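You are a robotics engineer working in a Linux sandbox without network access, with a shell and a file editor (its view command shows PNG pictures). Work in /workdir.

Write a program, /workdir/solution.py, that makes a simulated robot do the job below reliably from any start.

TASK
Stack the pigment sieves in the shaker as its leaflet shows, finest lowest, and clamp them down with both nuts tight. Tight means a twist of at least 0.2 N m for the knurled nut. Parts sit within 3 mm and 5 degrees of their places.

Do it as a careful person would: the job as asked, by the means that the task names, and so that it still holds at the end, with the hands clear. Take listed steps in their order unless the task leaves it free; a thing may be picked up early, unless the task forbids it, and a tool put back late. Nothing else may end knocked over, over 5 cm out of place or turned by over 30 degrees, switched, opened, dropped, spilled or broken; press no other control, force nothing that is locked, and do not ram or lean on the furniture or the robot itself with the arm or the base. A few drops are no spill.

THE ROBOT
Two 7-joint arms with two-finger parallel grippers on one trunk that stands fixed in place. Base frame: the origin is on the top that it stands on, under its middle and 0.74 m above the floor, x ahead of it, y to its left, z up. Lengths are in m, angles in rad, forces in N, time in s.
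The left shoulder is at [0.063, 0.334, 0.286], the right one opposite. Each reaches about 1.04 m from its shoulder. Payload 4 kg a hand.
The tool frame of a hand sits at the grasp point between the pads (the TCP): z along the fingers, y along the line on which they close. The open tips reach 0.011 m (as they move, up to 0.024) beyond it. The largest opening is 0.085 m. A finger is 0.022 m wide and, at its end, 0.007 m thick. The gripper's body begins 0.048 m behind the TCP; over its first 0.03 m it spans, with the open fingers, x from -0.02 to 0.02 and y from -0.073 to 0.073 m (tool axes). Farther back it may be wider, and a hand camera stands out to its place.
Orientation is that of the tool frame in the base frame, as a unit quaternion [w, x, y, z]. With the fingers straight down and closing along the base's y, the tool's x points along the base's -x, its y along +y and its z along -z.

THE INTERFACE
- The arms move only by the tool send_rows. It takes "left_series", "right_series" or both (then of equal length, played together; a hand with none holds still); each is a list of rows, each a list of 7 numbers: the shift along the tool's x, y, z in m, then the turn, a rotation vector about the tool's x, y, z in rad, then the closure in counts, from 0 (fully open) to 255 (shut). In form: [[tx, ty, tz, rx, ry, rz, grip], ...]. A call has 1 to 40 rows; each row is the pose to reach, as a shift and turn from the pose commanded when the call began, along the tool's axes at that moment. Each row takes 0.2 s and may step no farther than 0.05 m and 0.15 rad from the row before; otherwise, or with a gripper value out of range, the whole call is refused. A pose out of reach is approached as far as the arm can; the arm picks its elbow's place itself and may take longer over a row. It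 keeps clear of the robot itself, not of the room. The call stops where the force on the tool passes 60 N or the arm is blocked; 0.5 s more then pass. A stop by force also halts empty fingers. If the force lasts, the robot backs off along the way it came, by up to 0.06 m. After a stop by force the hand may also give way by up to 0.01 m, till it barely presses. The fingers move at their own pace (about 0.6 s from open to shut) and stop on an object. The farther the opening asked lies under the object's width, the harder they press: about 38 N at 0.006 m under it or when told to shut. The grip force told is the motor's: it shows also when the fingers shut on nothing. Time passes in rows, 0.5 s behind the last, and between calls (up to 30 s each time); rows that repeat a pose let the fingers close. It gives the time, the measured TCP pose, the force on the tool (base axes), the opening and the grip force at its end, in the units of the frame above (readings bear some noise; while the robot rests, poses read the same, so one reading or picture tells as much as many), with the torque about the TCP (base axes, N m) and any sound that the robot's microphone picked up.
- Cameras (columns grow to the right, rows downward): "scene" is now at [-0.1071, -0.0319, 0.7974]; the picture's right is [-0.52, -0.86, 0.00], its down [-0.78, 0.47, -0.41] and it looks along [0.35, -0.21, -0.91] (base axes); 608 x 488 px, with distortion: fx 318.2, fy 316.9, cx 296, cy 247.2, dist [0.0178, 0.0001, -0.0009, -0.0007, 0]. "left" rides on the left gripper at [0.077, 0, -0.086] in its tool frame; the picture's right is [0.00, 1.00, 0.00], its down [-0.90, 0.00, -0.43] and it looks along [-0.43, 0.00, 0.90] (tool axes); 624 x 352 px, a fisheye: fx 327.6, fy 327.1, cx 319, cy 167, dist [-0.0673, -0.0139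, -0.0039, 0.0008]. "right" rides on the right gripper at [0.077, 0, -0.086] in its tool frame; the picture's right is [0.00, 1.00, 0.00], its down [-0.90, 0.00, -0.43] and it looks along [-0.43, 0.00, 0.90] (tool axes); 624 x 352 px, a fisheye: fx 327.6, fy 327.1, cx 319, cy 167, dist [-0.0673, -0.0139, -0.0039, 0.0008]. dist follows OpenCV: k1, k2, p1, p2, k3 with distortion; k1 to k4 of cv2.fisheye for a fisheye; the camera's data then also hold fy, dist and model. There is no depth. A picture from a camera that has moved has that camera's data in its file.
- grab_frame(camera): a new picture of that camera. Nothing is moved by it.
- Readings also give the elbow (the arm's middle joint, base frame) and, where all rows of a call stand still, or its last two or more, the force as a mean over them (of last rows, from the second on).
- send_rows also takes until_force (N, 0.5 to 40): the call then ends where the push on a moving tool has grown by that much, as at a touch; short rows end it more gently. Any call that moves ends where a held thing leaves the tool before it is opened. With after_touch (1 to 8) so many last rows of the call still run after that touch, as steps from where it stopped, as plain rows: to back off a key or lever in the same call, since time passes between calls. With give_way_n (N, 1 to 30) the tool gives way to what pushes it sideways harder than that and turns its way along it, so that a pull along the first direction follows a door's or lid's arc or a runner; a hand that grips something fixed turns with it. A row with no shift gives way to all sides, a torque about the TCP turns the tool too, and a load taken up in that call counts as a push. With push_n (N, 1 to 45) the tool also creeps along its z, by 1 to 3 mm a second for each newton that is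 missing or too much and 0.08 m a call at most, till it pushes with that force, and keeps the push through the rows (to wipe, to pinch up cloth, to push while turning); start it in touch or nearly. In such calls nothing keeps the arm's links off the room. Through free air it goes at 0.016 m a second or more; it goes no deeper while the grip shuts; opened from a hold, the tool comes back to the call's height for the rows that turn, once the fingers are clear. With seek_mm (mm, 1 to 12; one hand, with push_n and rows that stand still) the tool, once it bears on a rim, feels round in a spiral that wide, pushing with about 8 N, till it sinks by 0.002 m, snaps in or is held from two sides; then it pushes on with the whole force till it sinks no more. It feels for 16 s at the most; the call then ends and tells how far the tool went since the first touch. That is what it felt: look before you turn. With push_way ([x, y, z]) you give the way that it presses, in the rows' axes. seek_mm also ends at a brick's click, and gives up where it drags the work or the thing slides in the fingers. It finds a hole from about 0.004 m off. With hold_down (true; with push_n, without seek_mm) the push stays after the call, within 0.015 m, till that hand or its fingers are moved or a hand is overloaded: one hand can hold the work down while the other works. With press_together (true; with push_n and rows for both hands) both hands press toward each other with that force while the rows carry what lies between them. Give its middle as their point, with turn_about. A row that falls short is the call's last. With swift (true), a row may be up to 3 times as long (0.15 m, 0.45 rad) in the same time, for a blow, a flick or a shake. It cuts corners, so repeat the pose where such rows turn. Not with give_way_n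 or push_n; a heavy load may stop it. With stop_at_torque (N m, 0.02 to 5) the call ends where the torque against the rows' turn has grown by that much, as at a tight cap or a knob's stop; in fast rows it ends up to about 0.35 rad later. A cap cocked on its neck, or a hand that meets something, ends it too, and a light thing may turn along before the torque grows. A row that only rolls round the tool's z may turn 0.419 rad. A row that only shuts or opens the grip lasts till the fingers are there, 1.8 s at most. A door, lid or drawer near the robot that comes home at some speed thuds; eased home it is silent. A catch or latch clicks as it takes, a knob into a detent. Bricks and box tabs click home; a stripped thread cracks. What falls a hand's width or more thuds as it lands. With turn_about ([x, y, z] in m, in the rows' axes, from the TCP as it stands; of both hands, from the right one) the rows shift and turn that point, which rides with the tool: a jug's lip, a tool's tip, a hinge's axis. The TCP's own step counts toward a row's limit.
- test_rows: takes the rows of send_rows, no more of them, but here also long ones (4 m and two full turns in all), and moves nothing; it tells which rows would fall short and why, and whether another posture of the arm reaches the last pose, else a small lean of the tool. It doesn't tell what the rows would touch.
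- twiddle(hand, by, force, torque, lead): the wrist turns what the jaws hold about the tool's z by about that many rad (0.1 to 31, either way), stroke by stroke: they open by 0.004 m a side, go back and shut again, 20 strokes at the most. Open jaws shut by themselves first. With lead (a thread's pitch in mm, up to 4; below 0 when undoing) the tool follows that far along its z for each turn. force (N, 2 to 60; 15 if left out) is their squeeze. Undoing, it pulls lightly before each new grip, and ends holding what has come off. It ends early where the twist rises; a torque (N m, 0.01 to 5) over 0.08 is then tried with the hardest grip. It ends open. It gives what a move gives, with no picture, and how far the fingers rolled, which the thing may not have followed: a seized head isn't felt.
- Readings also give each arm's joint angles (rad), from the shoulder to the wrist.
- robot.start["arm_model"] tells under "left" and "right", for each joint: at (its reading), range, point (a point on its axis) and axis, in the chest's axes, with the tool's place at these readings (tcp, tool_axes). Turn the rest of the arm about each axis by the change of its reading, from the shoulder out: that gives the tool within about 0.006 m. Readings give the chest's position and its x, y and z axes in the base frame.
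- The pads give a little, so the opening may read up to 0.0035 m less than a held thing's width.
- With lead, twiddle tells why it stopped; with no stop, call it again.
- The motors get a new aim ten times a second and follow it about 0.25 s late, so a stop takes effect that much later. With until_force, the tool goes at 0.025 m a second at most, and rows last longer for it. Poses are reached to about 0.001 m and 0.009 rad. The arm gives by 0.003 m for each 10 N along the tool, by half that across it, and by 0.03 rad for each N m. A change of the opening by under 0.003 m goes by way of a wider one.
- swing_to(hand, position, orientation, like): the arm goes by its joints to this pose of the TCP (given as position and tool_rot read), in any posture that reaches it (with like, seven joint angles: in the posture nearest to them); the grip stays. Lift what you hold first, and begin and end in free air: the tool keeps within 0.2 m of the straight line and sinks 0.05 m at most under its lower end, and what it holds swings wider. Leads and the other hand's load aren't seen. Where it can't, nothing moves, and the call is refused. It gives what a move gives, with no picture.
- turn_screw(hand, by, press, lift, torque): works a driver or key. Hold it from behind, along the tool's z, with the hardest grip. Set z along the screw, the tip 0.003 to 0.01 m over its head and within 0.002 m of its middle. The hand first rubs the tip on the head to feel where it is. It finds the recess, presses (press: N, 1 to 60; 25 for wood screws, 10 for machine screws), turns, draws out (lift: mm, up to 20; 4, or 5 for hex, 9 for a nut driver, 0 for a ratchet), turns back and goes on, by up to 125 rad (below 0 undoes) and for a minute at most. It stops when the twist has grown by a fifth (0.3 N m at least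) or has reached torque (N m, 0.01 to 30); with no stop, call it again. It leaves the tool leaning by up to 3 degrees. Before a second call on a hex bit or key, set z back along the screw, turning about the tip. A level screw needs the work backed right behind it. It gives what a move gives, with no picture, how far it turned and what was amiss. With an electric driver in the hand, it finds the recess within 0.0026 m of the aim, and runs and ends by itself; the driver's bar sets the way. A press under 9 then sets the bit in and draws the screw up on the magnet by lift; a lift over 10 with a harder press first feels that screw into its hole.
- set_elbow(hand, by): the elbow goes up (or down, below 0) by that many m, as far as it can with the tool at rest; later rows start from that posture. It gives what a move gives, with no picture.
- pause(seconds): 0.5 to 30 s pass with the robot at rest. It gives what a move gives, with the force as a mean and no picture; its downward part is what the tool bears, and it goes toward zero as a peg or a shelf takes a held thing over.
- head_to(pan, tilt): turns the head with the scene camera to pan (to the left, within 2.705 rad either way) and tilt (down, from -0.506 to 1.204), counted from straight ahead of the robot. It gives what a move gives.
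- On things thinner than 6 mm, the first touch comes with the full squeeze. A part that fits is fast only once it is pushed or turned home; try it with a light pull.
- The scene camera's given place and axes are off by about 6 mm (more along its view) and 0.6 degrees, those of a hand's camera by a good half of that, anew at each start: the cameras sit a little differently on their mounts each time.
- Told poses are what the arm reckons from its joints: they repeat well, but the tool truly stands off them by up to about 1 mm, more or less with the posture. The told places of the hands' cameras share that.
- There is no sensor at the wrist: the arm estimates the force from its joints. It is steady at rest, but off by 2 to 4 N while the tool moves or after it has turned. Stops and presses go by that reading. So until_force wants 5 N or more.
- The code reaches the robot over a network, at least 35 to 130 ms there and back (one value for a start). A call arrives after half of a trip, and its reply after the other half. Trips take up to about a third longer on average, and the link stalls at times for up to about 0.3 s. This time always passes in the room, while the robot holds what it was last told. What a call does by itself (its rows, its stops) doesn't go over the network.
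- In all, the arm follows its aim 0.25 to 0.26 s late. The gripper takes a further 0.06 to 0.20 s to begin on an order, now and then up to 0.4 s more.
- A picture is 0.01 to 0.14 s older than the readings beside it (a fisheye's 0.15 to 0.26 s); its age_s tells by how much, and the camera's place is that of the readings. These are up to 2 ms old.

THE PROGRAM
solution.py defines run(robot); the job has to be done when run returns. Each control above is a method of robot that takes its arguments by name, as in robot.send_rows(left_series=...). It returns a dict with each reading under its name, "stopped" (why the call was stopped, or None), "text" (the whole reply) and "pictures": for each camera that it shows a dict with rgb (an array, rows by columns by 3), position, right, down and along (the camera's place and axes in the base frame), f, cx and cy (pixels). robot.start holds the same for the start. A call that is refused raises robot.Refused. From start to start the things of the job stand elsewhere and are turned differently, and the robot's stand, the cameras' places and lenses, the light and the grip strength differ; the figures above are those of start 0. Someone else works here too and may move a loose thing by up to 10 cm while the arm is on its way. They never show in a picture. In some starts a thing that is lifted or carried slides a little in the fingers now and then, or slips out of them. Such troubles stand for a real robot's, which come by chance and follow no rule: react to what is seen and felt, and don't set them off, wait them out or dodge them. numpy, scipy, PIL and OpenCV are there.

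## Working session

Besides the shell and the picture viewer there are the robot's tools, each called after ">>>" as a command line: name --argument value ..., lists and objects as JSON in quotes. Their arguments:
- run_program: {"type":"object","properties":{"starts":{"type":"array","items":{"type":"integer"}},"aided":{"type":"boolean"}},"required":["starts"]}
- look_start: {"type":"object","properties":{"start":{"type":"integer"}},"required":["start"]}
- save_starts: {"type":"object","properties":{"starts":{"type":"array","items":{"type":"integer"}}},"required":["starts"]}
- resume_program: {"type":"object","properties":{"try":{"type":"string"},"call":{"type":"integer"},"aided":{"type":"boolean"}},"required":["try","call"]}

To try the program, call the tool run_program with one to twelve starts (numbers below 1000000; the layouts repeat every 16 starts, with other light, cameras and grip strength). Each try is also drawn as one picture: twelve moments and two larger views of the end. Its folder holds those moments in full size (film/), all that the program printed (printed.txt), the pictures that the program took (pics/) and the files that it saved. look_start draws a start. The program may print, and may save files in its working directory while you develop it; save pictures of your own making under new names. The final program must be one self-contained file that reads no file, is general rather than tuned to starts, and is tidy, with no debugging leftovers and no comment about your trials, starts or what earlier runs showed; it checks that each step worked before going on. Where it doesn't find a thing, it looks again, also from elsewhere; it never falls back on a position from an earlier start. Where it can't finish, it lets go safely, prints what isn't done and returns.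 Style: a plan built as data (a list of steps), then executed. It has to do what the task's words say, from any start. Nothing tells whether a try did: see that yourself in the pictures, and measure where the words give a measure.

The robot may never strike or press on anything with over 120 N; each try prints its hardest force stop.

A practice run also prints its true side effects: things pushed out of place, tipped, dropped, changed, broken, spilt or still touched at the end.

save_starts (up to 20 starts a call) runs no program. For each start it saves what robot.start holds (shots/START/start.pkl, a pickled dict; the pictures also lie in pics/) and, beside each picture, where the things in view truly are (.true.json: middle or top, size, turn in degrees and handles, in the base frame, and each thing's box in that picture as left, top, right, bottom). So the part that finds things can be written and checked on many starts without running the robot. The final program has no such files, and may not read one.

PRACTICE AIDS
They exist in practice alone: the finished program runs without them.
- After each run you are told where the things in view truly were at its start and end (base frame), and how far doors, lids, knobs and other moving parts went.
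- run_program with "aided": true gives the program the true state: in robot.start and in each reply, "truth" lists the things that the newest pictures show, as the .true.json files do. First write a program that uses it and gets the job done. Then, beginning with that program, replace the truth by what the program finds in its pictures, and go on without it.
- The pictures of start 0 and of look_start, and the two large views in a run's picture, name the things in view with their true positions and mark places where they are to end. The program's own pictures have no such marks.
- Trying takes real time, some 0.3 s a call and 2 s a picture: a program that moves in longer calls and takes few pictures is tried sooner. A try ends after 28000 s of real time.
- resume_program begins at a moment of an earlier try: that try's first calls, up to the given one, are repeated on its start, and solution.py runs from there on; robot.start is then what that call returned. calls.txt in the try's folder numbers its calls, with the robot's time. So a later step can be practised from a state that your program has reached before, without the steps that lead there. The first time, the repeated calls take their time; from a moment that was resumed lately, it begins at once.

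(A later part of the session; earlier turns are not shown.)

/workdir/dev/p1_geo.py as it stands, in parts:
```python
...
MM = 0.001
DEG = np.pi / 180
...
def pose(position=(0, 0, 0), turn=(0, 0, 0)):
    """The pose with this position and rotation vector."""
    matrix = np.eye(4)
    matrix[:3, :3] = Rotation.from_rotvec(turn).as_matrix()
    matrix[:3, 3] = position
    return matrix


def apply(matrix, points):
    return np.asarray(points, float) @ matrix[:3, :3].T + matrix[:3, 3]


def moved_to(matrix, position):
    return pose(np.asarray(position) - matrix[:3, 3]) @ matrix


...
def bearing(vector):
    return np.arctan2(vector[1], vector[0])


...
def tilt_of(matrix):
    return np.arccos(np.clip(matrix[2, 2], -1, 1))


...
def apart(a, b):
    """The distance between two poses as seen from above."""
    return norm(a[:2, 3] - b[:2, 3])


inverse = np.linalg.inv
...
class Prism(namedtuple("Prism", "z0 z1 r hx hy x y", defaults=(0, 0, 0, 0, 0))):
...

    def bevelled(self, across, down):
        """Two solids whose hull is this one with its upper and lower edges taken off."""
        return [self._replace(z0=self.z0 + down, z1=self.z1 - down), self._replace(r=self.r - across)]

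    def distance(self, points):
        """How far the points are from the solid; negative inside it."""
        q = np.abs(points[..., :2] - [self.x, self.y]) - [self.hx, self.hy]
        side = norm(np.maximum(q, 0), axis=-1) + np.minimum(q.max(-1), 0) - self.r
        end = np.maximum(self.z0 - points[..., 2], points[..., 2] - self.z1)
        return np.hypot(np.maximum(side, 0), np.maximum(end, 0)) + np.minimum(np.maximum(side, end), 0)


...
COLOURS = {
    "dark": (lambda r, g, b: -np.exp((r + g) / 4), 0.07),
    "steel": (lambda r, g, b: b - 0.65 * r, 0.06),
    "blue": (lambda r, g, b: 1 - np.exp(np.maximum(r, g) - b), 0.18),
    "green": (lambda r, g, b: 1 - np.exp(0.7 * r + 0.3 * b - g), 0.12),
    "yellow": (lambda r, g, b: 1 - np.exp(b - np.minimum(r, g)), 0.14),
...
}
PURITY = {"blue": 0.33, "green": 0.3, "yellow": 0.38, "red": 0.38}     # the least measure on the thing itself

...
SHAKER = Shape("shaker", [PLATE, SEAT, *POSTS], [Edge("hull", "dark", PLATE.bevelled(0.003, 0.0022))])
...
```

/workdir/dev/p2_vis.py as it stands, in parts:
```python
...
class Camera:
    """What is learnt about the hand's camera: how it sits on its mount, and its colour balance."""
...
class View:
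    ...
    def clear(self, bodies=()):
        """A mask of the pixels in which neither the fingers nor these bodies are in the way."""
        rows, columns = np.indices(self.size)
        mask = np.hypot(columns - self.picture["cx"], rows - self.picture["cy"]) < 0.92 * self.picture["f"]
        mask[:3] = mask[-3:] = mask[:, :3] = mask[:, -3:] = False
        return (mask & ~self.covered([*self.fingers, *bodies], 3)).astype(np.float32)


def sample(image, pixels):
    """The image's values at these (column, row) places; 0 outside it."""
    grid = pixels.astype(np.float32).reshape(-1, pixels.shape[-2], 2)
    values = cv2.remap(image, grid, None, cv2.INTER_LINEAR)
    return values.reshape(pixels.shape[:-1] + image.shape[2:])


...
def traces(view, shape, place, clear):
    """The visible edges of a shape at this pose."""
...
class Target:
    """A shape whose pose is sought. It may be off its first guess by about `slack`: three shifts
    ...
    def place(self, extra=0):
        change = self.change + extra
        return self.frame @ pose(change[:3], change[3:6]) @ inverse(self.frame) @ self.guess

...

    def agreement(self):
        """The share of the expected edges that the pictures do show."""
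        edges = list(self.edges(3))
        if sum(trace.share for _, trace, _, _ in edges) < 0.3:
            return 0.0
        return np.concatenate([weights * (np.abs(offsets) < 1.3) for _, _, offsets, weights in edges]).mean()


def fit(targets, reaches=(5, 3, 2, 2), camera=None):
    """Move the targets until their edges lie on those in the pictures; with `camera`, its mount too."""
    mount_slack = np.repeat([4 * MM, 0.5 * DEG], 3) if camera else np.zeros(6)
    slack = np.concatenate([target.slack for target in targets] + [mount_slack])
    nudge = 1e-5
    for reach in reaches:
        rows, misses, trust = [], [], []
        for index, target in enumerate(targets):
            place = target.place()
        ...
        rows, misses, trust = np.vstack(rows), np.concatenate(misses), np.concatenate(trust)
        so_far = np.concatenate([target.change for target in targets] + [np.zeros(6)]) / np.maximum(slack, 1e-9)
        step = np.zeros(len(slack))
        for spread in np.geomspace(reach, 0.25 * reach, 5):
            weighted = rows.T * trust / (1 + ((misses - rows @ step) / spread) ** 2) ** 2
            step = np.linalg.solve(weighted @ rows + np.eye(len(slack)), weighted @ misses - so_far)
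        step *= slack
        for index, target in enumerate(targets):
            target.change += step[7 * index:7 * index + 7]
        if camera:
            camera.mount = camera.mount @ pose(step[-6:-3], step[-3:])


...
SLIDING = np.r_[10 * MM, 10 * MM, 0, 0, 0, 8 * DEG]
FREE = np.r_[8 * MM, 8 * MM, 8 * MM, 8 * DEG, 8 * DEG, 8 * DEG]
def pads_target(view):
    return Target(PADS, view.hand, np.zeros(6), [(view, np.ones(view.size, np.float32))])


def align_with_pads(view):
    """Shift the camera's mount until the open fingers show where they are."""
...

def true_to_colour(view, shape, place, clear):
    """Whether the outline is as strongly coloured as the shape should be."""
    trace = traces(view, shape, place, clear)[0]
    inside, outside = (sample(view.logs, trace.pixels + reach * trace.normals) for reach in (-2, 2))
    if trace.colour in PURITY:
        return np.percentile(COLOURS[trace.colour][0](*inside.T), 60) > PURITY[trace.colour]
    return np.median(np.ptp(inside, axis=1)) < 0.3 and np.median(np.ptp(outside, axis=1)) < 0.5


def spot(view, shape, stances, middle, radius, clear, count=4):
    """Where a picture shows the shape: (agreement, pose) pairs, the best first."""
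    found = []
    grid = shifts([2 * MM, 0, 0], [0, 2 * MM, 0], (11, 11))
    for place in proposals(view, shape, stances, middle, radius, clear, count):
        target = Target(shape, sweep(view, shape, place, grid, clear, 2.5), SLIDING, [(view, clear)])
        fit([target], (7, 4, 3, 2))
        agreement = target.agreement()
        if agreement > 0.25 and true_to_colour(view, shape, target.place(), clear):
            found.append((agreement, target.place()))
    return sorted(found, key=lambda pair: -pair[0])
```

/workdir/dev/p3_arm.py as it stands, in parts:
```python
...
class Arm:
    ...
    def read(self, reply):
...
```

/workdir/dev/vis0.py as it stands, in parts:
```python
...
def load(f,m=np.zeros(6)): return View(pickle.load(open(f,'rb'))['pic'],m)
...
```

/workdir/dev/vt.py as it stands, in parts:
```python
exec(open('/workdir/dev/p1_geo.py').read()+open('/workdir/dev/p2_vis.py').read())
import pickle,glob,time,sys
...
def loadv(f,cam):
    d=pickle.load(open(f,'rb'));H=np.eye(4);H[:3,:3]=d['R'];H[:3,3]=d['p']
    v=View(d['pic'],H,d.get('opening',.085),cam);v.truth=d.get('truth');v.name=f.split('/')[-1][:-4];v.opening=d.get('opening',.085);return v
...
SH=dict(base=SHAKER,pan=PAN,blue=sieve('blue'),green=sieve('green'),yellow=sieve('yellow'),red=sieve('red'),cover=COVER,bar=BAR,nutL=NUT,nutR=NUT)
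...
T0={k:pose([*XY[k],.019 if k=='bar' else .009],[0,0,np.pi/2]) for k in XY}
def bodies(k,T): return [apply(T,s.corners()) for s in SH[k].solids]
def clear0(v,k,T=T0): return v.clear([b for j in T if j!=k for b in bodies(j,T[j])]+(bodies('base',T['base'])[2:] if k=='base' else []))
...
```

```bash
cd /workdir/dev && cat t8.py; echo ------; cat t8r.py; echo -----; cat t7.py; echo ----; cat t9.py; echo ----; cat mont.py; cat lib0.py; cat lg.sh; ls ../runs; ls ../runs/011_start58; cat ../runs/011_start58/solution.py 2>/dev/null | head -150
```

```text
import vt
from vt import *
vt.true_to_colour=lambda *a:True
def stances(k):
    z=.019 if k=='bar' else .009
    return [pose([0,0,z],a*UP) for a in (np.arange(0,180,7.5)*DEG if k in('bar','base') else [0])]
out=[]
for s in range(int(sys.argv[1]),60,2):
  S=pickle.load(open(f'../shots/{s}/start.pkl','rb'))
  for h in('right','left'):
    q=S[h+'_tool_rot'];H=pose(S[h+'_position'],Rotation.from_quat([*q[1:],q[0]]).as_rotvec())
    cam=Camera();v=View(S['pictures'][h],H,.085,cam);m=cam.mount.copy();align_with_pads(v);pa=pads_target(v).agreement()
    out.append((s,h,'pads',pa,mv(inverse(m)@cam.mount)[:3]))
    cl=v.clear()
    for k in SH:
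        if k=='nutR': continue
        ks=['nutL','nutR'] if k=='nutL' else [k]
        F=spot(v,SH[k],stances(k),[.3,-.33],.42,cl,6)
        for j in ks: out.append((s,h,'vis',j,traces(v,SH[j],T0[j],clear0(v,j))[0].share,max([a for a,p in F if apart(p,T0[j])<.02],default=0),norm(v.eye[:3,3]-T0[j][:3,3])))
        for a,p in F:
            t=traces(v,SH[k],p,cl)[0]
            if not len(t.points): continue
            i,o=(sample(v.logs,t.pixels+r*t.normals) for r in(-2,2))
            out.append((s,h,'hit',k,a,min(apart(p,T0[j]) for j in ks),t.share,np.percentile(COLOURS[t.colour][0](*i.T),60),np.median(np.ptp(i,axis=1)),np.median(np.ptp(o,axis=1)),*p[:2,3]))
pickle.dump(out,open(f'/tmp/t8_{sys.argv[1]}.pkl','wb'))
------
import pickle,numpy as np
np.set_printoptions(precision=2,suppress=True,linewidth=200)
O=sum([pickle.load(open(f'/tmp/t8_{i}.pkl','rb')) for i in(0,1)],[])
P=[o for o in O if o[2]=='pads'];print('pads',np.percentile([o[3] for o in P],[0,5,50,100]),np.std([o[4] for o in P],0),np.abs([o[4] for o in P]).max(0))
for k in 'base pan blue green yellow red cover bar nutL nutR'.split():
    V=[o for o in O if o[2]=='vis' and o[3]==k and o[4]>(.3 if k=='base' else .7)]
    print(k,len(V),'agree',np.percentile([o[5] for o in V],[0,5,25,50]),'bad',[(o[0],o[1][0],round(float(o[5]),2),round(float(o[6]),2)) for o in V if o[5]<.5][:6])
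    H=np.array([[o[0],*o[4:]] for o in O if o[2]=='hit' and o[3]==k])
    if not len(H): continue
    T=H[(H[:,2]<.015)&(H[:,1]>.6)];F=H[H[:,2]>.03];F=F[np.argsort(-F[:,1])]
    print('   true: pur',np.percentile(T[:,4],[0,5,50,100]),'in',np.percentile(T[:,5],[0,50,95,100]),'out',np.percentile(T[:,6],[0,50,95,100]),'nfalse>.6',(F[:,1]>.6).sum());print(F[F[:,3]>.3][:3])
-----
from vt import *
REF=pickle.load(open('ref.pkl','rb'))
for s in REF:
  cam=Camera();V=[loadv(f,cam) for f in sorted(glob.glob(f'../runs/012_start{s}/*.pkl'))];cam.mount=REF[s]
  g=np.array([.0095,-.0105,.0425,.0495,.0112]) # front x, back x, inner y, outer y, tip z
  for it in range(3):
    pads=[Prism(g[4]-.038,g[4],hx=(g[0]-g[1])/2,x=(g[0]+g[1])/2,hy=(g[3]-g[2])/2,y=sd*(g[2]+g[3])/2) for sd in(-1,1)]
    sh=Shape('p',pads,[Edge('hull','dark',[p]) for p in pads]);A=[];b=[]
    for v in V:
        F=v.fingers;v.fingers=F[2:];cl=v.clear();v.fingers=F
        for t in traces(v,sh,v.hand,cl):
            o,w=edge_offsets(v,t,3);P=t.points;z=0*o
            J=lambda d:((v.project(apply(v.hand,P+d*1e-4))-t.pixels)*t.normals).sum(1)*10
            fx=(P[:,0]-g[1])/(g[0]-g[1]);fy=(abs(P[:,1])-g[2])/(g[3]-g[2]);sy=np.sign(P[:,1])
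            A.append(np.c_[J(np.c_[fx,z,z]),J(np.c_[1-fx,z,z]),J(np.c_[z,sy*(1-fy),z]),J(np.c_[z,sy*fy,z]),J(UP),J(np.array([0,1,0]))][w>.8]);b.append(o[w>.8]+.25)
    A=np.vstack(A);b=np.concatenate(b);w=np.ones(len(b))
    for _ in range(5):
        x=np.linalg.lstsq(np.vstack([A*w[:,None],[0,0,100,0,0,0]]),np.r_[b*w,0],rcond=None)[0];r=b-A@x;w=1/np.sqrt(1+(r/.5)**2)
    g+=x[:5]/1000
  print(s,g*1000,x[5].round(2),len(b),np.median(abs(r)).round(2),r.std().round(2))
----
from vt import *
REF=pickle.load(open('ref.pkl','rb'));ims=[]
Y=dict(blue=112,green=77,yellow=103,red=68)
for s in (60,19):
  cam=Camera();V=[loadv(f,cam) for f in sorted(glob.glob(f'../runs/012_start{s}/*.pkl'))];cam.mount=REF[s]
  for k in Y:
    for i in ((0,2,10) if k in('blue','yellow') else (0,1,14)):
        v=V[i];a,z=np.meshgrid(np.arange(-90,90.1,.4)*DEG,np.arange(.040,-.001,-.0003));a=a+(Y[k]-90)*DEG
        P=T0[k][:3,3]+np.stack([.038*np.cos(a),.038*np.sin(a),z],-1)
        im=sample(v.picture['rgb'],v.project(P))[...,::-1].copy();im[:8,::25]=0;im[:20,225]=(0,0,255);im[[33,67,100],:8]=0;ims.append(im)
cv2.imwrite('../v/a.png',mont(ims,3))
----
import sys,pickle,cv2,numpy as np
def load(f):
    if f.endswith('.pkl'):
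        d=pickle.load(open(f,'rb'));return d['pic']['rgb'][...,::-1].copy()
    return cv2.imread(f)
def mont(ims,cols=2,scale=1):
    h=max(i.shape[0] for i in ims);w=max(i.shape[1] for i in ims)
    rows=-(-len(ims)//cols);M=np.zeros((rows*h,cols*w,3),np.uint8)
    for k,i in enumerate(ims): M[k//cols*h:k//cols*h+i.shape[0],k%cols*w:k%cols*w+i.shape[1]]=i
    return cv2.resize(M,None,fx=scale,fy=scale,interpolation=cv2.INTER_CUBIC if scale>1 else cv2.INTER_AREA)
if __name__=='__main__':
    out,cols,scale=sys.argv[1],int(sys.argv[2]),float(sys.argv[3])
    ims=[]
    for f in sys.argv[4:]:
        i=load(f);cv2.putText(i,f.split('/')[-1][:-4],(3,12),0,0.45,(0,255,255),1);ims.append(i)
    cv2.imwrite(out,mont(ims,cols,scale))
import numpy as np, cv2, pickle
from scipy.spatial.transform import Rotation as Rot
def qmat(q): return Rot.from_quat([q[1],q[2],q[3],q[0]]).as_matrix()
DOWN=np.diag([-1.,1,-1])
def down(yaw=0,pitch=0): return Rot.from_euler('z',yaw,degrees=True).as_matrix()@DOWN@Rot.from_euler('y',pitch,degrees=True).as_matrix()
def LOG(*a): print(*a,file=open('log.txt','a'))
class Arm:
    def __init__(s,robot,hand):
        s.r=robot;s.h=hand;s.last=robot.start;s.grip=0;s.sync();s.n=0
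    def sync(s):
        s.p=s.pos;s.R=s.rot
    @property
    def pos(s): return np.array(s.last[s.h+'_position'])
    @property
    def rot(s): return qmat(s.last[s.h+'_tool_rot'])
    def move(s,p=None,R=None,grip=None,step=0.04,turn=0.14,hold=0,verbose=False,**kw):
        p=s.p if p is None else np.array(p,float);R=s.R if R is None else R
        if grip is not None: s.grip=grip
        while True:
            d=s.R.T@(p-s.p);w=Rot.from_matrix(s.R.T@R).as_rotvec()
            n=max(1,int(np.ceil(max(np.linalg.norm(d)/step,np.linalg.norm(w)/turn))))
            m=min(n,40-hold)
            rows=[[*(d*i/n),*(w*i/n),s.grip] for i in range(1,m+1)]
            rows+=[rows[-1]]*hold
            rows=[[float(x) for x in r] for r in rows]
            s.last=s.r.send_rows(**{s.h+'_series':rows},**kw)
            s.p=s.p+s.R@d*m/n;s.R=s.R@Rot.from_rotvec(w*m/n).as_matrix()
            s.log()
            if verbose: print(s.last['text'])
            if s.last['stopped'] or np.linalg.norm(s.pos-s.p)>0.004 or Rot.from_matrix(s.rot@s.R.T).magnitude()>0.03:
                LOG('SHORT',s.last['stopped'],s.last['text'][-300:] if 0 else '');s.sync();break
            if m==n:break
        return s.last
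    def log(s):
        l=s.last;h=s.h
        LOG(f"t={l['time_s']} {h} p={s.pos} err={np.round((s.pos-s.p)*1000,1)} rerr={np.round(np.degrees(Rot.from_matrix(s.rot@s.R.T).as_rotvec()),2)} F={l[h+'_contact_force']} T={l[h+'_torque']} op={l[h+'_opening']} gf={l[h+'_gripper_force']} q={l[h+'_joint angles']} stop={l['stopped']}")
    def snap(s,name,cam=None):
        cam=cam or s.h
        s.last=s.r.pause(seconds=0.6)
        r=s.r.grab_frame(camera=cam)
        pickle.dump(dict(pic=r['pictures'][cam],p=s.pos,R=s.rot,truth=r.get('truth'),opening=s.last[s.h+'_opening']),open(name+'.pkl','wb'))
        return r

    def go(s,p,R=None,n=3,tol=.0003,**kw):
        R=s.R if R is None else R
        for i in range(n):
            s.sync();s.move(p,R,**kw)
            if np.linalg.norm(s.pos-p)<tol or s.last['stopped']: break
        s.R=R
def tr(a,names,near,rel=True):
    r=a.r.grab_frame(camera='right')
    ts=[t for t in r['truth'] if any(n in t['name'] for n in names)]
    t=min(ts,key=lambda t:np.linalg.norm(np.array(t['centre'])-near))
    LOG('   ',t['name'],t['centre'],t['yaw'],t['tilt'],t['foot_top_z'],'rel',np.round((t['centre']-a.pos)*1000,1),[(u['name'][-4:],u['centre'],u['yaw'],u['tilt']) for u in r['truth'] if u['name'][-4:] in('base',' bar')])
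    return np.array(t['centre'])
def extra(r): LOG('EXTRA',{k:v for k,v in r.items() if not k.startswith(('left','right','chest','head','stopped in','time')) and k not in('text','truth','pictures')})
#!/bin/bash
d=$(ls -d /workdir/runs/* | tail -1)
sed -E 's/ q=\[[^]]*\]//; s/ rerr=\[[^]]*\]//; s/ +/ /g; s/ stop=None//; s/ right//; s/\(right hand\): the force.*//; s/\[ /[/g; s/ \]/]/g; s/, /,/g' $d/log.txt
002_start0
003_start0
004_start0
005_start0
006_start0
007_start0
008_start0
011_start19
011_start25
011_start27
011_start39
011_start42
011_start43
011_start49
011_start58
012_start19
012_start27
012_start39
012_start4
012_start43
012_start60
01_survey0.pkl
01_survey0.true
02_survey90.pkl
02_survey90.true
03_survey180.pkl
03_survey180.true
04_survey270.pkl
04_survey270.true
05_pan_above.pkl
05_pan_above.true
06_pan_lift.pkl
06_pan_lift.true
07_pan_pre.pkl
07_pan_pre.true
08_pan_after.pkl
08_pan_after.true
09_blue_above.pkl
09_blue_above.true
10_blue_lift.pkl
10_blue_lift.true
11_blue_pre.pkl
11_blue_pre.true
12_blue_after.pkl
12_blue_after.true
13_green_above.pkl
13_green_above.true
14_green_lift.pkl
14_green_lift.true
15_green_pre.pkl
15_green_pre.true
16_green_after.pkl
16_green_after.true
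17_yellow_above.pkl
17_yellow_above.true
18_yellow_lift.pkl
18_yellow_lift.true
19_yellow_pre.pkl
19_yellow_pre.true
20_yellow_after.pkl
20_yellow_after.true
21_red_above.pkl
21_red_above.true
22_red_lift.pkl
22_red_lift.true
23_red_pre.pkl
23_red_pre.true
24_red_after.pkl
24_red_after.true
25_cover_above.pkl
25_cover_above.true
26_cover_lift.pkl
26_cover_lift.true
27_cover_pre.pkl
27_cover_pre.true
28_cover_after.pkl
28_cover_after.true
29_bar_above.pkl
29_bar_above.true
30_bar_lift.pkl
30_bar_lift.true
31_bar_pre.pkl
31_bar_pre.true
32_bar_after.pkl
32_bar_after.true
33_nutL_above.pkl
33_nutL_above.true
34_nutL_lift.pkl
34_nutL_lift.true
35_nutL_pre.pkl
35_nutL_pre.true
36_nutL_after.pkl
36_nutL_after.true
37_nutR_above.pkl
37_nutR_above.true
38_nutR_lift.pkl
38_nutR_lift.true
39_nutR_pre.pkl
39_nutR_pre.true
40_nutR_after.pkl
40_nutR_after.true
calls.txt
film
film.png
log.txt
pics
printed.txt
solution.py
import numpy as np, cv2, pickle
from scipy.spatial.transform import Rotation as Rot
def qmat(q): return Rot.from_quat([q[1],q[2],q[3],q[0]]).as_matrix()
DOWN=np.diag([-1.,1,-1])
def down(yaw=0,pitch=0): return Rot.from_euler('z',yaw,degrees=True).as_matrix()@DOWN@Rot.from_euler('y',pitch,degrees=True).as_matrix()
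def LOG(*a): print(*a,file=open('log.txt','a'))
class Arm:
    def __init__(s,robot,hand):
        s.r=robot;s.h=hand;s.last=robot.start;s.grip=0;s.sync();s.n=0
    def sync(s):
        s.p=s.pos;s.R=s.rot
    @property
    def pos(s): return np.array(s.last[s.h+'_position'])
    @property
    def rot(s): return qmat(s.last[s.h+'_tool_rot'])
    def move(s,p=None,R=None,grip=None,step=0.04,turn=0.14,hold=0,verbose=False,**kw):
        p=s.p if p is None else np.array(p,float);R=s.R if R is None else R
        if grip is not None: s.grip=grip
        while True:
            d=s.R.T@(p-s.p);w=Rot.from_matrix(s.R.T@R).as_rotvec()
            n=max(1,int(np.ceil(max(np.linalg.norm(d)/step,np.linalg.norm(w)/turn))))
            m=min(n,40-hold)
            rows=[[*(d*i/n),*(w*i/n),s.grip] for i in range(1,m+1)]
            rows+=[rows[-1]]*hold
            rows=[[float(x) for x in r] for r in rows]
            s.last=s.r.send_rows(**{s.h+'_series':rows},**kw)
            s.p=s.p+s.R@d*m/n;s.R=s.R@Rot.from_rotvec(w*m/n).as_matrix()
            s.log()
            if verbose: print(s.last['text'])
            if s.last['stopped'] or np.linalg.norm(s.pos-s.p)>0.004 or Rot.from_matrix(s.rot@s.R.T).magnitude()>0.03:
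                LOG('SHORT',s.last['stopped'],s.last['text'][-300:] if 0 else '');s.sync();break
            if m==n:break
        return s.last
    def log(s):
        l=s.last;h=s.h
        LOG(f"t={l['time_s']} {h} p={s.pos} err={np.round((s.pos-s.p)*1000,1)} rerr={np.round(np.degrees(Rot.from_matrix(s.rot@s.R.T).as_rotvec()),2)} F={l[h+'_contact_force']} T={l[h+'_torque']} op={l[h+'_opening']} gf={l[h+'_gripper_force']} q={l[h+'_joint angles']} stop={l['stopped']}")
    def snap(s,name,cam=None):
        cam=cam or s.h
        s.last=s.r.pause(seconds=0.6)
        r=s.r.grab_frame(camera=cam)
        pickle.dump(dict(pic=r['pictures'][cam],p=s.pos,R=s.rot,truth=r.get('truth'),opening=s.last[s.h+'_opening']),open(name+'.pkl','wb'))
        return r

    def go(s,p,R=None,n=3,tol=.0003,**kw):
        R=s.R if R is None else R
        for i in range(n):
            s.sync();s.move(p,R,**kw)
            if np.linalg.norm(s.pos-p)<tol or s.last['stopped']: break
        s.R=R
def tr(a,names,near,rel=True):
    r=a.r.grab_frame(camera='right')
    ts=[t for t in r['truth'] if any(n in t['name'] for n in names)]
    t=min(ts,key=lambda t:np.linalg.norm(np.array(t['centre'])-near))
    LOG('   ',t['name'],t['centre'],t['yaw'],t['tilt'],t['foot_top_z'],'rel',np.round((t['centre']-a.pos)*1000,1),[(u['name'][-4:],u['centre'],u['yaw'],u['tilt']) for u in r['truth'] if u['name'][-4:] in('base',' bar')])
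    return np.array(t['centre'])
def extra(r): LOG('EXTRA',{k:v for k,v in r.items() if not k.startswith(('left','right','chest','head','stopped in','time')) and k not in('text','truth','pictures')})
NAME=dict(pan='pan',blue='test',green='test',yellow='test',red='test',cover='cover',bar='bar',nutL='nut',nutR='nut',base='base')
P=dict(pan=[.206,-.085,.026],blue=[.321,-.575,.026],green=[.261,-.19,.026],yellow=[.241,-.475,.026],red=[.336,-.09,.026],cover=[0.201,-0.575,.026],bar=[.416,-.33,.023],nutL=[.391,-.186,.017],nutR=[.391,-.474,.017],base=[.271,-.33,.094])
P={k:np.array(v) for k,v in P.items()};T={}
def look(a,name,held=None):
    from scipy.optimize import linear_sum_assignment
    a.n+=1
    r=a.snap(f'{a.n:02d}_{name}')
    if held: P[held]=a.pos-[0,0,.02]
    ks=list(P);ts=r['truth']
    C=np.array([[np.linalg.norm(P[k]-t['centre'])**.5 if NAME[k] in t['name'] else 9 for t in ts] for k in ks])
    for i,j in zip(*linear_sum_assignment(C)):
        if C[i,j]<9:
            k=ks[i]
            if k!=held and C[i,j]**2>.004: print(f'[{a.last["time_s"]}] {name}: MOVED',k,P[k],ts[j]['centre'],ts[j]['yaw'],ts[j]['tilt'])
            P[k]=np.array(ts[j]['centre']);T[k]=ts[j]
    pickle.dump(T,open(f'{a.n:02d}_{name}.true','wb'))
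def run(robot):
    a=Arm(robot,'right');l=Arm(robot,'left')
    l.move([0.42,0.25,0.36])
    for y in (0,90,180,270):
        R=down(y);a.go(np.array([.31,-.33,.24])+.04*R[:,0],R,n=1);look(a,f'survey{y}')
    top=.055
    for n in list(P)[:-1]:
        ring=NAME[n] in('pan','test')
        for att in range(3):
            LOG('==',n)
            def pose():
                y=90 if P[n][1]<-.32 else 270
                if n=='bar': y=T[n]['yaw']%180
                if n[:3]=='nut' or n=='cover': y=180
                return P[n][:2]+([.036,0] if ring else 0),down(y)
            a.go([*a.pos[:2],.23],n=1)
            for _ in range(3):
                p,R=pose();a.go([*p,.23],R,n=1,grip=120);a.go([*p,.13],R,n=1);look(a,n+'_above')
                if np.linalg.norm(pose()[0]-p)<.003: break
            h=.02 if ring else dict(cover=.019,bar=.02).get(n,.019)
            a.go([*p,P[n][2]+h],R,n=1);a.move(grip=255);t0=a.last['time_s']
            if a.last['right_opening']<.001: print(n,'MISSED');a.go([*p,.2],R,n=1,grip=120);look(a,n+'_miss');continue
            rel0=R.T@(P[n]-a.pos);p0=a.pos
            B=P['base'][:2]+[0,dict(nutL=.06,nutR=-.06).get(n,0)]
            if n=='bar': R=down(90)
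            zc=dict(cover=.169,bar=.166,nutL=.1845,nutR=.1845).get(n,top-.017)
            zpre=zc+h+dict(bar=.042).get(n,.028)
            q=B+([.036,0] if ring else 0)
            path=[[*p,.1],[.40,p[1],.1],[.40,B[1],.1],[.40,B[1],max(zpre,.1)],[*q,max(zpre,.1)]]
            lost=False
            for i,w in enumerate(path):
                a.go(w,R if i else a.R,n=1)
                if a.last['right_opening']<.001:
                    print(f'[{a.last["time_s"]}] {n} DROPPED leg {i} after {a.last["time_s"]-t0:.1f}s at',a.pos,'from',p0,(a.last['stopped'] or '')[:18]);lost=True;break
                if i in(0,4):
                    look(a,n+('_lift' if i==0 else '_pre'),n);rel=a.rot.T@(P[n]-a.pos)
                    if np.linalg.norm(rel-rel0)>.0025 or T[n]['tilt']>2: print(f'[{a.last["time_s"]}] {n} SLID leg {i}',np.round((rel-rel0)*1000,1),'tilt',T[n]['tilt'])
                    rel0=rel
            if not lost: break
            P[n]=a.pos*[1,1,0];a.go([*a.pos[:2],.22],n=1,grip=120);look(a,n+'_lost')
            if T[n]['tilt']>10: print('GIVE UP');return
        g=np.r_[B,zc]-R@rel0
        a.go(g+[0,0,dict(bar=.027).get(n,.011)],R,n=2)
        a.go(g-[0,0,.004],R,n=1,until_force=6,step=.002)
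        if a.pos[2]-g[2]>.0025 and n[:3]!='nut':
            print(n,'seek',np.round((a.pos-g)*1000,1));a.move(hold=3,push_n=6,seek_mm=2)
        a.move(grip=170 if ring else 120);P[n]=np.r_[B,zc]
        a.go([*a.pos[:2],a.pos[2]+.045],R,n=1);look(a,n+'_after')
        top+=.026
```

View /workdir/start0/pics/000_scene.png

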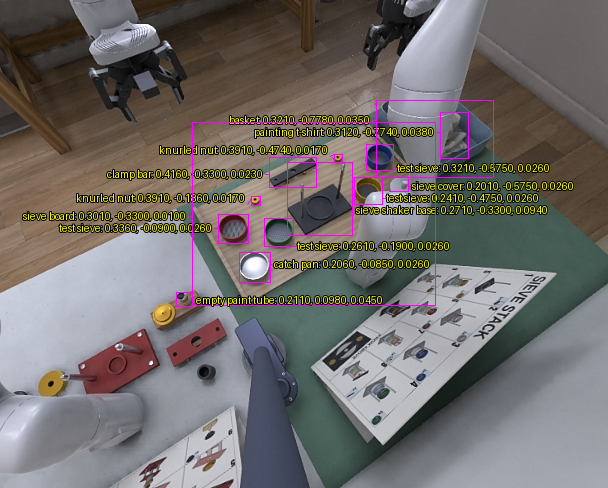

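```bash
cd /workdir/dev && R=../runs/011_start58 && python3 mont.py ../v/a.png 3 1 $R/05_*.pkl $R/07_*.pkl $R/08_*.pkl $R/13_*.pkl $R/15_*.pkl $R/16_*.pkl $R/25_*.pkl $R/27_*.pkl $R/28_*.pkl $R/29_*.pkl $R/31_*.pkl $R/32_*.pkl $R/33_*.pkl $R/35_*.pkl $R/36_*.pkl; cat $R/printed.txt
```

```text
bar seek [ 1.5  0.4 23.6]
```

View /workdir/v/a.png

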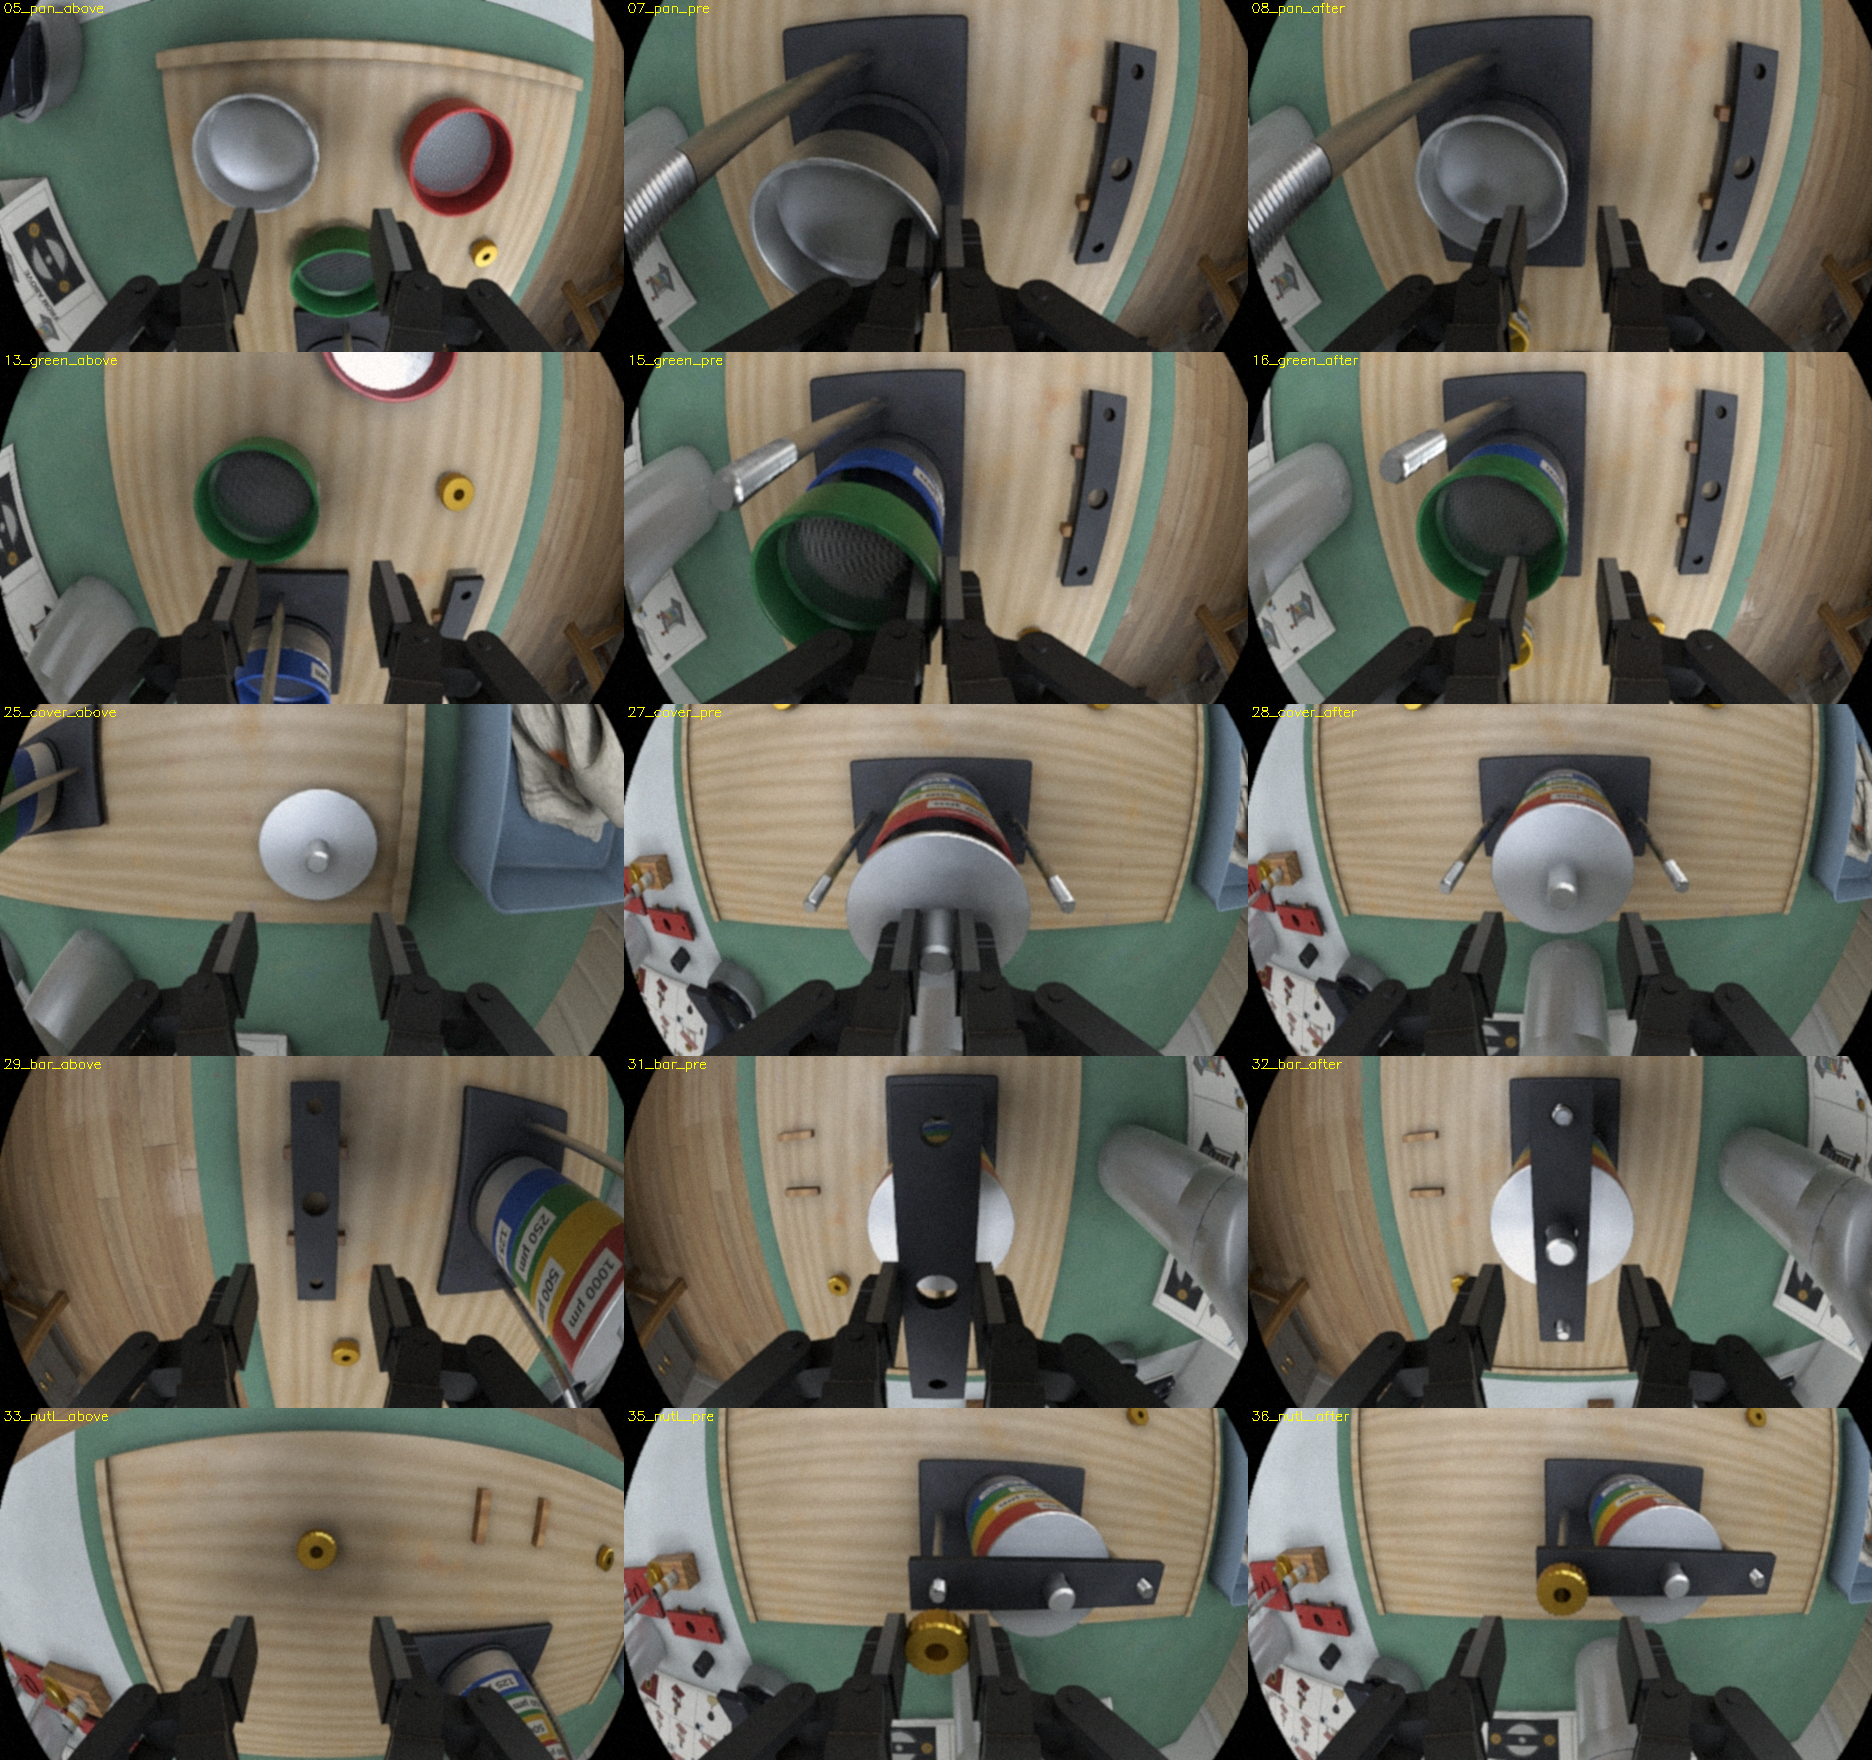

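```bash
cd /workdir/dev && python3 - <<'E'
import re
g=open('p1_geo.py').read()
g=g.replace('''PURITY = {"blue": 0.33, "green": 0.3, "yellow": 0.38, "red": 0.38}     # the least measure on the thing itself''','''PURITY = {"blue": 0.22, "green": 0.17, "yellow": 0.28, "red": 0.25}    # the least measure on the thing itself''')
g=g.replace('''    def bevelled(self''','''    def filling(self):
        """Points throughout the solid, no more than 8 mm apart."""
        corners = self.corners()
        ticks = [np.linspace(a, b, 2 + int((b - a) / 0.008)) for a, b in zip(corners.min(0), corners.max(0))]
        grid = np.stack(np.meshgrid(*ticks), -1).reshape(-1, 3)
        return np.vstack([corners, grid[self.distance(grid) < 2 * MM]])

    def bevelled(self''')
open('p1_geo.py','w').write(g)
v=open('p2_vis.py').read()
a=v.index('    def agreement(self)');b=v.index('def fit(targets')
v=v[:a]+'''    def agreement(self):
        """The share of the expected edges that the pictures do show, all sides counting alike."""
        edges = list(self.edges(3))
        if sum(trace.share for _, trace, _, _ in edges) < 0.3:
            return 0.0
        shown = np.concatenate([weights * (np.abs(offsets) < 1.3) for _, _, offsets, weights in edges])
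        normals = np.vstack([trace.normals for _, trace, _, _ in edges])
        sides = np.round(bearing(normals.T) / (45 * DEG)).astype(int) % 8
        return np.average(shown, weights=1 / np.maximum(np.bincount(sides)[sides], 10))


'''+v[b:]
v=v.replace('''            target.change += step[7 * index:7 * index + 7]
''','''            target.change += step[7 * index:7 * index + 7]
            target.change[6] = np.clip(target.change[6], -0.7, 0.7)
''')
a=v.index('def true_to_colour');b=v.index('def spot(')
v=v[:a]+'''def true_to_colour(view, shape, place, clear):
    """Whether what lies within the outline has the shape's colour."""
    trace = traces(view, shape, place, clear)[0]
    if not len(trace.points):
        return False
    inside, outside = (sample(view.logs, trace.pixels + reach * trace.normals) for reach in (-2, 2))
    purity = {colour: np.percentile(COLOURS[colour][0](*inside.T), 80) for colour in PURITY}
    if trace.colour in PURITY:
        return max(purity, key=purity.get) == trace.colour and purity[trace.colour] > PURITY[trace.colour]
    return np.median(np.ptp(inside, axis=1)) < 0.18 and np.median(np.ptp(outside, axis=1)) < 0.45


'''+v[b:]
open('p2_vis.py','w').write(v)
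E
cat > t10.py <<'E'
from vt import *
def tpose(k,t):
    h=dict(bar=.004,nutL=.0075,nutR=.0075,base=.085).get(k,.017)
    return pose(np.array(t['centre'])-[0,0,h],[0,0,t['yaw']*DEG])
def cl(v,k,T):
    z=T[k][2,3]+.010
    return v.clear([b for j in T for b in bodies(j,T[j])[(0 if j!=k else 1 if k=='base' else 9):] if b[:,2].max()>z])
def calib(R):
    cam=Camera();V=[loadv(f,cam) for f in sorted(glob.glob(R+'/*survey*.pkl'))];align_with_pads(V[0])
    Ts=[Target(SH[k],T0[k],SLIDING,[(v,clear0(v,k)) for v in V]) for k in ('base','bar','nutL','nutR','cover')]
    fit(Ts+[pads_target(v) for v in V],(8,5,3,2,2),cam);return cam
if __name__=='__main__':
  ims=[]
  for s in sys.argv[1:]:
    R=f'../runs/011_start{s}';cam=calib(R);print('START',s)
    for f in sorted(glob.glob(R+'/*.pkl'))[4:]:
        v=loadv(f,cam);_,k,st=v.name.split('_');TT=pickle.load(open(f[:-3]+'true','rb'));T={j:tpose(j,TT[j]) for j in TT}
        if st in('lift','pre'):
            if v.opening<.002: continue
            fr=moved_to(v.hand,apply(v.hand,[0,0,.015]))
            t=Target(SH[k],T[k],[.003,0,.006,0,.1,0],[(v,cl(v,k,T))],fr);fit([t]);o=f'hand {t.change[[0,2,4]]*[1000,1000,1/DEG]} sw{t.change[6]:.1f} a={t.agreement():.2f} rel {(inverse(v.hand)@t.place())[:3,3]*1000}'
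            if st=='pre':
                b=Target(SHAKER,T['base'],SLIDING,[(v,cl(v,'base',T))]);fit([b]);o+=f' base {b.change[[0,1,5]]*[1000,1000,1/DEG]} a={b.agreement():.2f}'
        elif st in('after','above'):
            m=[1,1,1,1,1,k=='bar']
            t=Target(SH[k],T[k],SLIDING*m,[(v,cl(v,k,T))]);fit([t]);u=Target(SH[k],t.place(),FREE*m,t.sights);fit([u],(5,4,3,2,2))
            o=f'level {t.change[:2]*1000} a={t.agreement():.2f} free {u.change[:3]*1000} tilt {tilt_of(u.place())/DEG:.1f} a={u.agreement():.2f} true tilt {TT[k]["tilt"]}'
        else: continue
        print(v.name,o)
E
python3 t10.py 58 43
```

```text
START 58
05_pan_above level [0.61 0.58] a=1.00 free [-0.18  0.15 -0.28] tilt 0.6 a=1.00 true tilt 0
06_pan_lift hand [-0.32  3.25  0.1 ] sw0.0 a=0.86 rel [ -0.93 -36.2   39.75]
07_pan_pre hand [-0.44  2.26 -0.17] sw0.1 a=0.95 rel [ -0.7  -36.21  39.26] base [ 0.26 -0.92  0.01] a=0.78
08_pan_after level [ 1.53 -0.05] a=1.00 free [ 0.07 -0.03 -0.73] tilt 0.6 a=0.99 true tilt 0
09_blue_above level [ 0.55 -0.19] a=0.97 free [-0.32  0.18  0.01] tilt 1.1 a=0.99 true tilt 0
10_blue_lift hand [-0.9   1.44 -2.27] sw0.5 a=0.88 rel [-1.77 36.4  38.62]
11_blue_pre hand [-0.87  0.82 -1.06] sw-0.3 a=0.83 rel [-0.97 35.7  37.82] base [ 0.08  0.65 -0.03] a=1.00
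12_blue_after level [ 1.1  -0.35] a=0.70 free [-1.88  1.97 -2.82] tilt 2.2 a=0.78 true tilt 0
13_green_above level [0.56 0.  ] a=0.74 free [-0.24 -0.82 -3.37] tilt 1.0 a=0.94 true tilt 0
14_green_lift hand [-1.05  2.47 -0.67] sw0.1 a=0.98 rel [ -1.77 -36.09  40.06]
15_green_pre hand [-0.18  1.64  0.11] sw0.2 a=0.79 rel [ -0.59 -35.55  39.3 ] base [ 0.3  -0.84 -0.03] a=1.00
16_green_after level [ 0.92 -0.47] a=0.73 free [-1.1  -0.65 -3.22] tilt 0.3 a=0.88 true tilt 0
17_yellow_above level [ 0.51 -0.09] a=0.94 free [-0.64  0.75 -0.98] tilt 1.5 a=0.94 true tilt 0
18_yellow_lift hand [-0.82  2.9  -2.13] sw0.3 a=0.80 rel [-2.1  36.7  38.97]
19_yellow_pre hand [ 0.38  0.69 -1.14] sw0.3 a=0.65 rel [-0.4  35.9  37.39] base [0.3  0.4  0.03] a=1.00
20_yellow_after level [ 0.83 -0.15] a=0.85 free [-0.66  0.29 -1.59] tilt 0.8 a=0.94 true tilt 0
21_red_above level [0.18 0.63] a=0.85 free [-0.36 -0.85 -2.53] tilt 0.8 a=0.99 true tilt 0
22_red_lift hand [-0.16  1.85 -0.39] sw-0.1 a=0.95 rel [ -1.02 -35.95  38.59]
23_red_pre hand [-0.67  1.85 -0.03] sw0.2 a=0.85 rel [ -0.28 -35.8   38.15] base [ 0.37 -0.63 -0.15] a=1.00
24_red_after level [ 0.46 -0.05] a=0.75 free [-0.98 -0.58 -2.93] tilt 0.2 a=0.93 true tilt 0
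25_cover_above level [ 0.09 -0.55] a=1.00 free [-0.46  0.05 -1.09] tilt 1.3 a=1.00 true tilt 0
26_cover_lift hand [-0.72  4.07 -2.57] sw-0.0 a=0.48 rel [-1.59 -0.6  40.15]
27_cover_pre hand [-0.06  2.84 -1.84] sw-0.0 a=0.77 rel [-0.1   0.16 38.55] base [-0.31 -0.21 -0.08] a=0.00
28_cover_after level [1.49 0.37] a=0.97 free [-1.19  0.2  -2.47] tilt 2.0 a=0.99 true tilt 0
29_bar_above level [0.14 0.56] a=0.74 free [-0.07  0.19 -1.42] tilt 0.9 a=0.95 true tilt 0
30_bar_lift hand [-1.62  1.6  -0.05] sw-0.0 a=0.90 rel [-1.43  0.23 26.  ]
31_bar_pre hand [-0.59  1.32  0.43] sw0.0 a=0.59 rel [-1.22  0.77 25.42] base [ 0.23 -0.07 -0.06] a=1.00
32_bar_after level [-0.16 -1.47] a=0.91 free [ 0.11  0.25 -2.07] tilt 2.0 a=0.90 true tilt 0
33_nutL_above level [0.31 0.13] a=1.00 free [-1.85 -0.45 -5.17] tilt 3.0 a=1.00 true tilt 0
34_nutL_lift hand [-0.81  1.69  2.91] sw-0.0 a=1.00 rel [-0.87 -0.   28.51]
35_nutL_pre hand [-1.51  2.97 -0.17] sw-0.1 a=0.90 rel [-2.15 -0.35 29.17] base [-1.24 -0.1   0.27] a=0.00
36_nutL_after level [ 0.55 -0.04] a=0.82 free [-0.24  0.7  -0.79] tilt 4.4 a=0.79 true tilt 0
37_nutR_above level [ 0.47 -0.37] a=1.00 free [-2.57 -0.64 -7.12] tilt 3.6 a=1.00 true tilt 0
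38_nutR_lift hand [-1.3   2.92  2.35] sw0.0 a=1.00 rel [ 0.03 -0.05 29.47]
39_nutR_pre hand [ 1.72 -1.48 -0.92] sw0.0 a=0.67 rel [ 2.63 -0.35 25.23] base [-1.49 -0.54 -0.11] a=0.00
40_nutR_after level [ 0.98 -0.45] a=0.81 free [ 1.65 -1.02  1.73] tilt 8.5 a=0.90 true tilt 0
START 43
05_pan_above level [ 0.19 -0.17] a=1.00 free [-0.22 -0.17 -0.77] tilt 0.3 a=1.00 true tilt 0
06_pan_lift hand [-0.27  2.34  0.74] sw-0.1 a=0.91 rel [  0.11 -35.46  39.29]
07_pan_pre hand [0.01 1.95 0.61] sw0.0 a=1.00 rel [ -0.34 -35.78  42.76] base [-0.68 -0.71 -0.07] a=0.66
08_pan_after level [-0.09  1.17] a=1.00 free [-0.12 -0.32 -1.12] tilt 0.4 a=1.00 true tilt 0
09_blue_above level [-0.03  0.37] a=0.97 free [-0.42  0.74 -0.83] tilt 1.7 a=0.96 true tilt 0
10_blue_lift hand [-0.85  0.84 -0.97] sw-0.1 a=0.85 rel [-0.63 35.1  37.75]
11_blue_pre hand [-0.25  0.64 -0.69] sw-0.3 a=0.85 rel [-0.52 35.29 38.34] base [-0.71  1.11 -0.07] a=0.66
12_blue_after level [0.48 0.03] a=0.71 free [-1.69  1.29 -2.37] tilt 1.9 a=0.78 true tilt 0
13_green_above level [0.94 0.7 ] a=1.00 free [ 0.14 -0.96 -3.71] tilt 1.0 a=1.00 true tilt 0
15_green_above level [0.78 0.51] a=1.00 free [ 0.04 -1.07 -3.37] tilt 1.2 a=1.00 true tilt 0
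17_green_above level [0.89 0.48] a=1.00 free [-0.63 -0.52 -2.67] tilt 1.2 a=1.00 true tilt 0
19_green_after level [ 0.15 -0.71] a=0.00 free [-0.06  0.22  0.56] tilt 0.7 a=0.00 true tilt 0
20_yellow_above level [0.14 0.55] a=0.97 free [-0.51  0.81 -1.2 ] tilt 1.5 a=0.96 true tilt 0
21_yellow_lift hand [-0.68  0.6  -1.88] sw-0.2 a=0.86 rel [-1.14 35.35 37.55]
22_yellow_pre hand [-0.7   0.56 -1.52] sw0.1 a=0.78 rel [-1.3  35.53 38.2 ] base [-0.44  1.19  0.02] a=1.00
23_yellow_after level [ 1.44 -0.67] a=0.62 free [ 0.09  1.24 -2.19] tilt 2.9 a=0.77 true tilt 8
24_red_above level [-0.23 -0.07] a=0.86 free [-0.34 -0.89 -2.93] tilt 0.9 a=0.95 true tilt 0
25_red_lift hand [-0.45  1.45 -0.63] sw-0.2 a=0.92 rel [ -0.64 -35.09  38.05]
26_red_pre hand [ 0.11  0.23 -0.28] sw-0.1 a=0.90 rel [  0.16 -34.74  37.58] base [-0.73 -0.34 -0.19] a=1.00
27_red_after level [ 0.73 -0.85] a=0.41 free [ 1.92 -1.88 -3.05] tilt 12.7 a=0.82 true tilt 13
28_cover_above level [-0.24  0.63] a=1.00 free [-0.57  0.06 -1.51] tilt 1.1 a=1.00 true tilt 0
29_cover_lift hand [-1.07  4.01 -1.73] sw-0.0 a=0.61 rel [-1.35  0.83 40.02]
30_cover_pre hand [-0.91  2.37 -1.13] sw-0.0 a=0.64 rel [-0.88 -0.27 38.87] base [-2.02  0.55 -0.06] a=0.00
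31_cover_after level [-1.3  0.9] a=0.33 free [ 4.24 -2.67  4.17] tilt 11.1 a=0.53 true tilt 25
32_bar_above level [-0.96  0.56] a=0.71 free [-0.05  0.23 -1.92] tilt 0.4 a=0.98 true tilt 0
33_bar_lift hand [-0.74  0.01  1.67] sw0.2 a=0.72 rel [-0.44 -0.7  24.11]
34_bar_pre hand [-0.84  2.48 -0.58] sw0.1 a=0.77 rel [-0.34 -0.56 27.19] base [-0.25  1.54 -0.26] a=1.00
35_bar_after level [-0.06 -0.96] a=0.78 free [-1.17  0.19 -0.12] tilt 10.1 a=0.86 true tilt 12
36_nutL_above level [-0.55 -0.05] a=1.00 free [-2.2  -0.75 -6.29] tilt 4.0 a=1.00 true tilt 0
```

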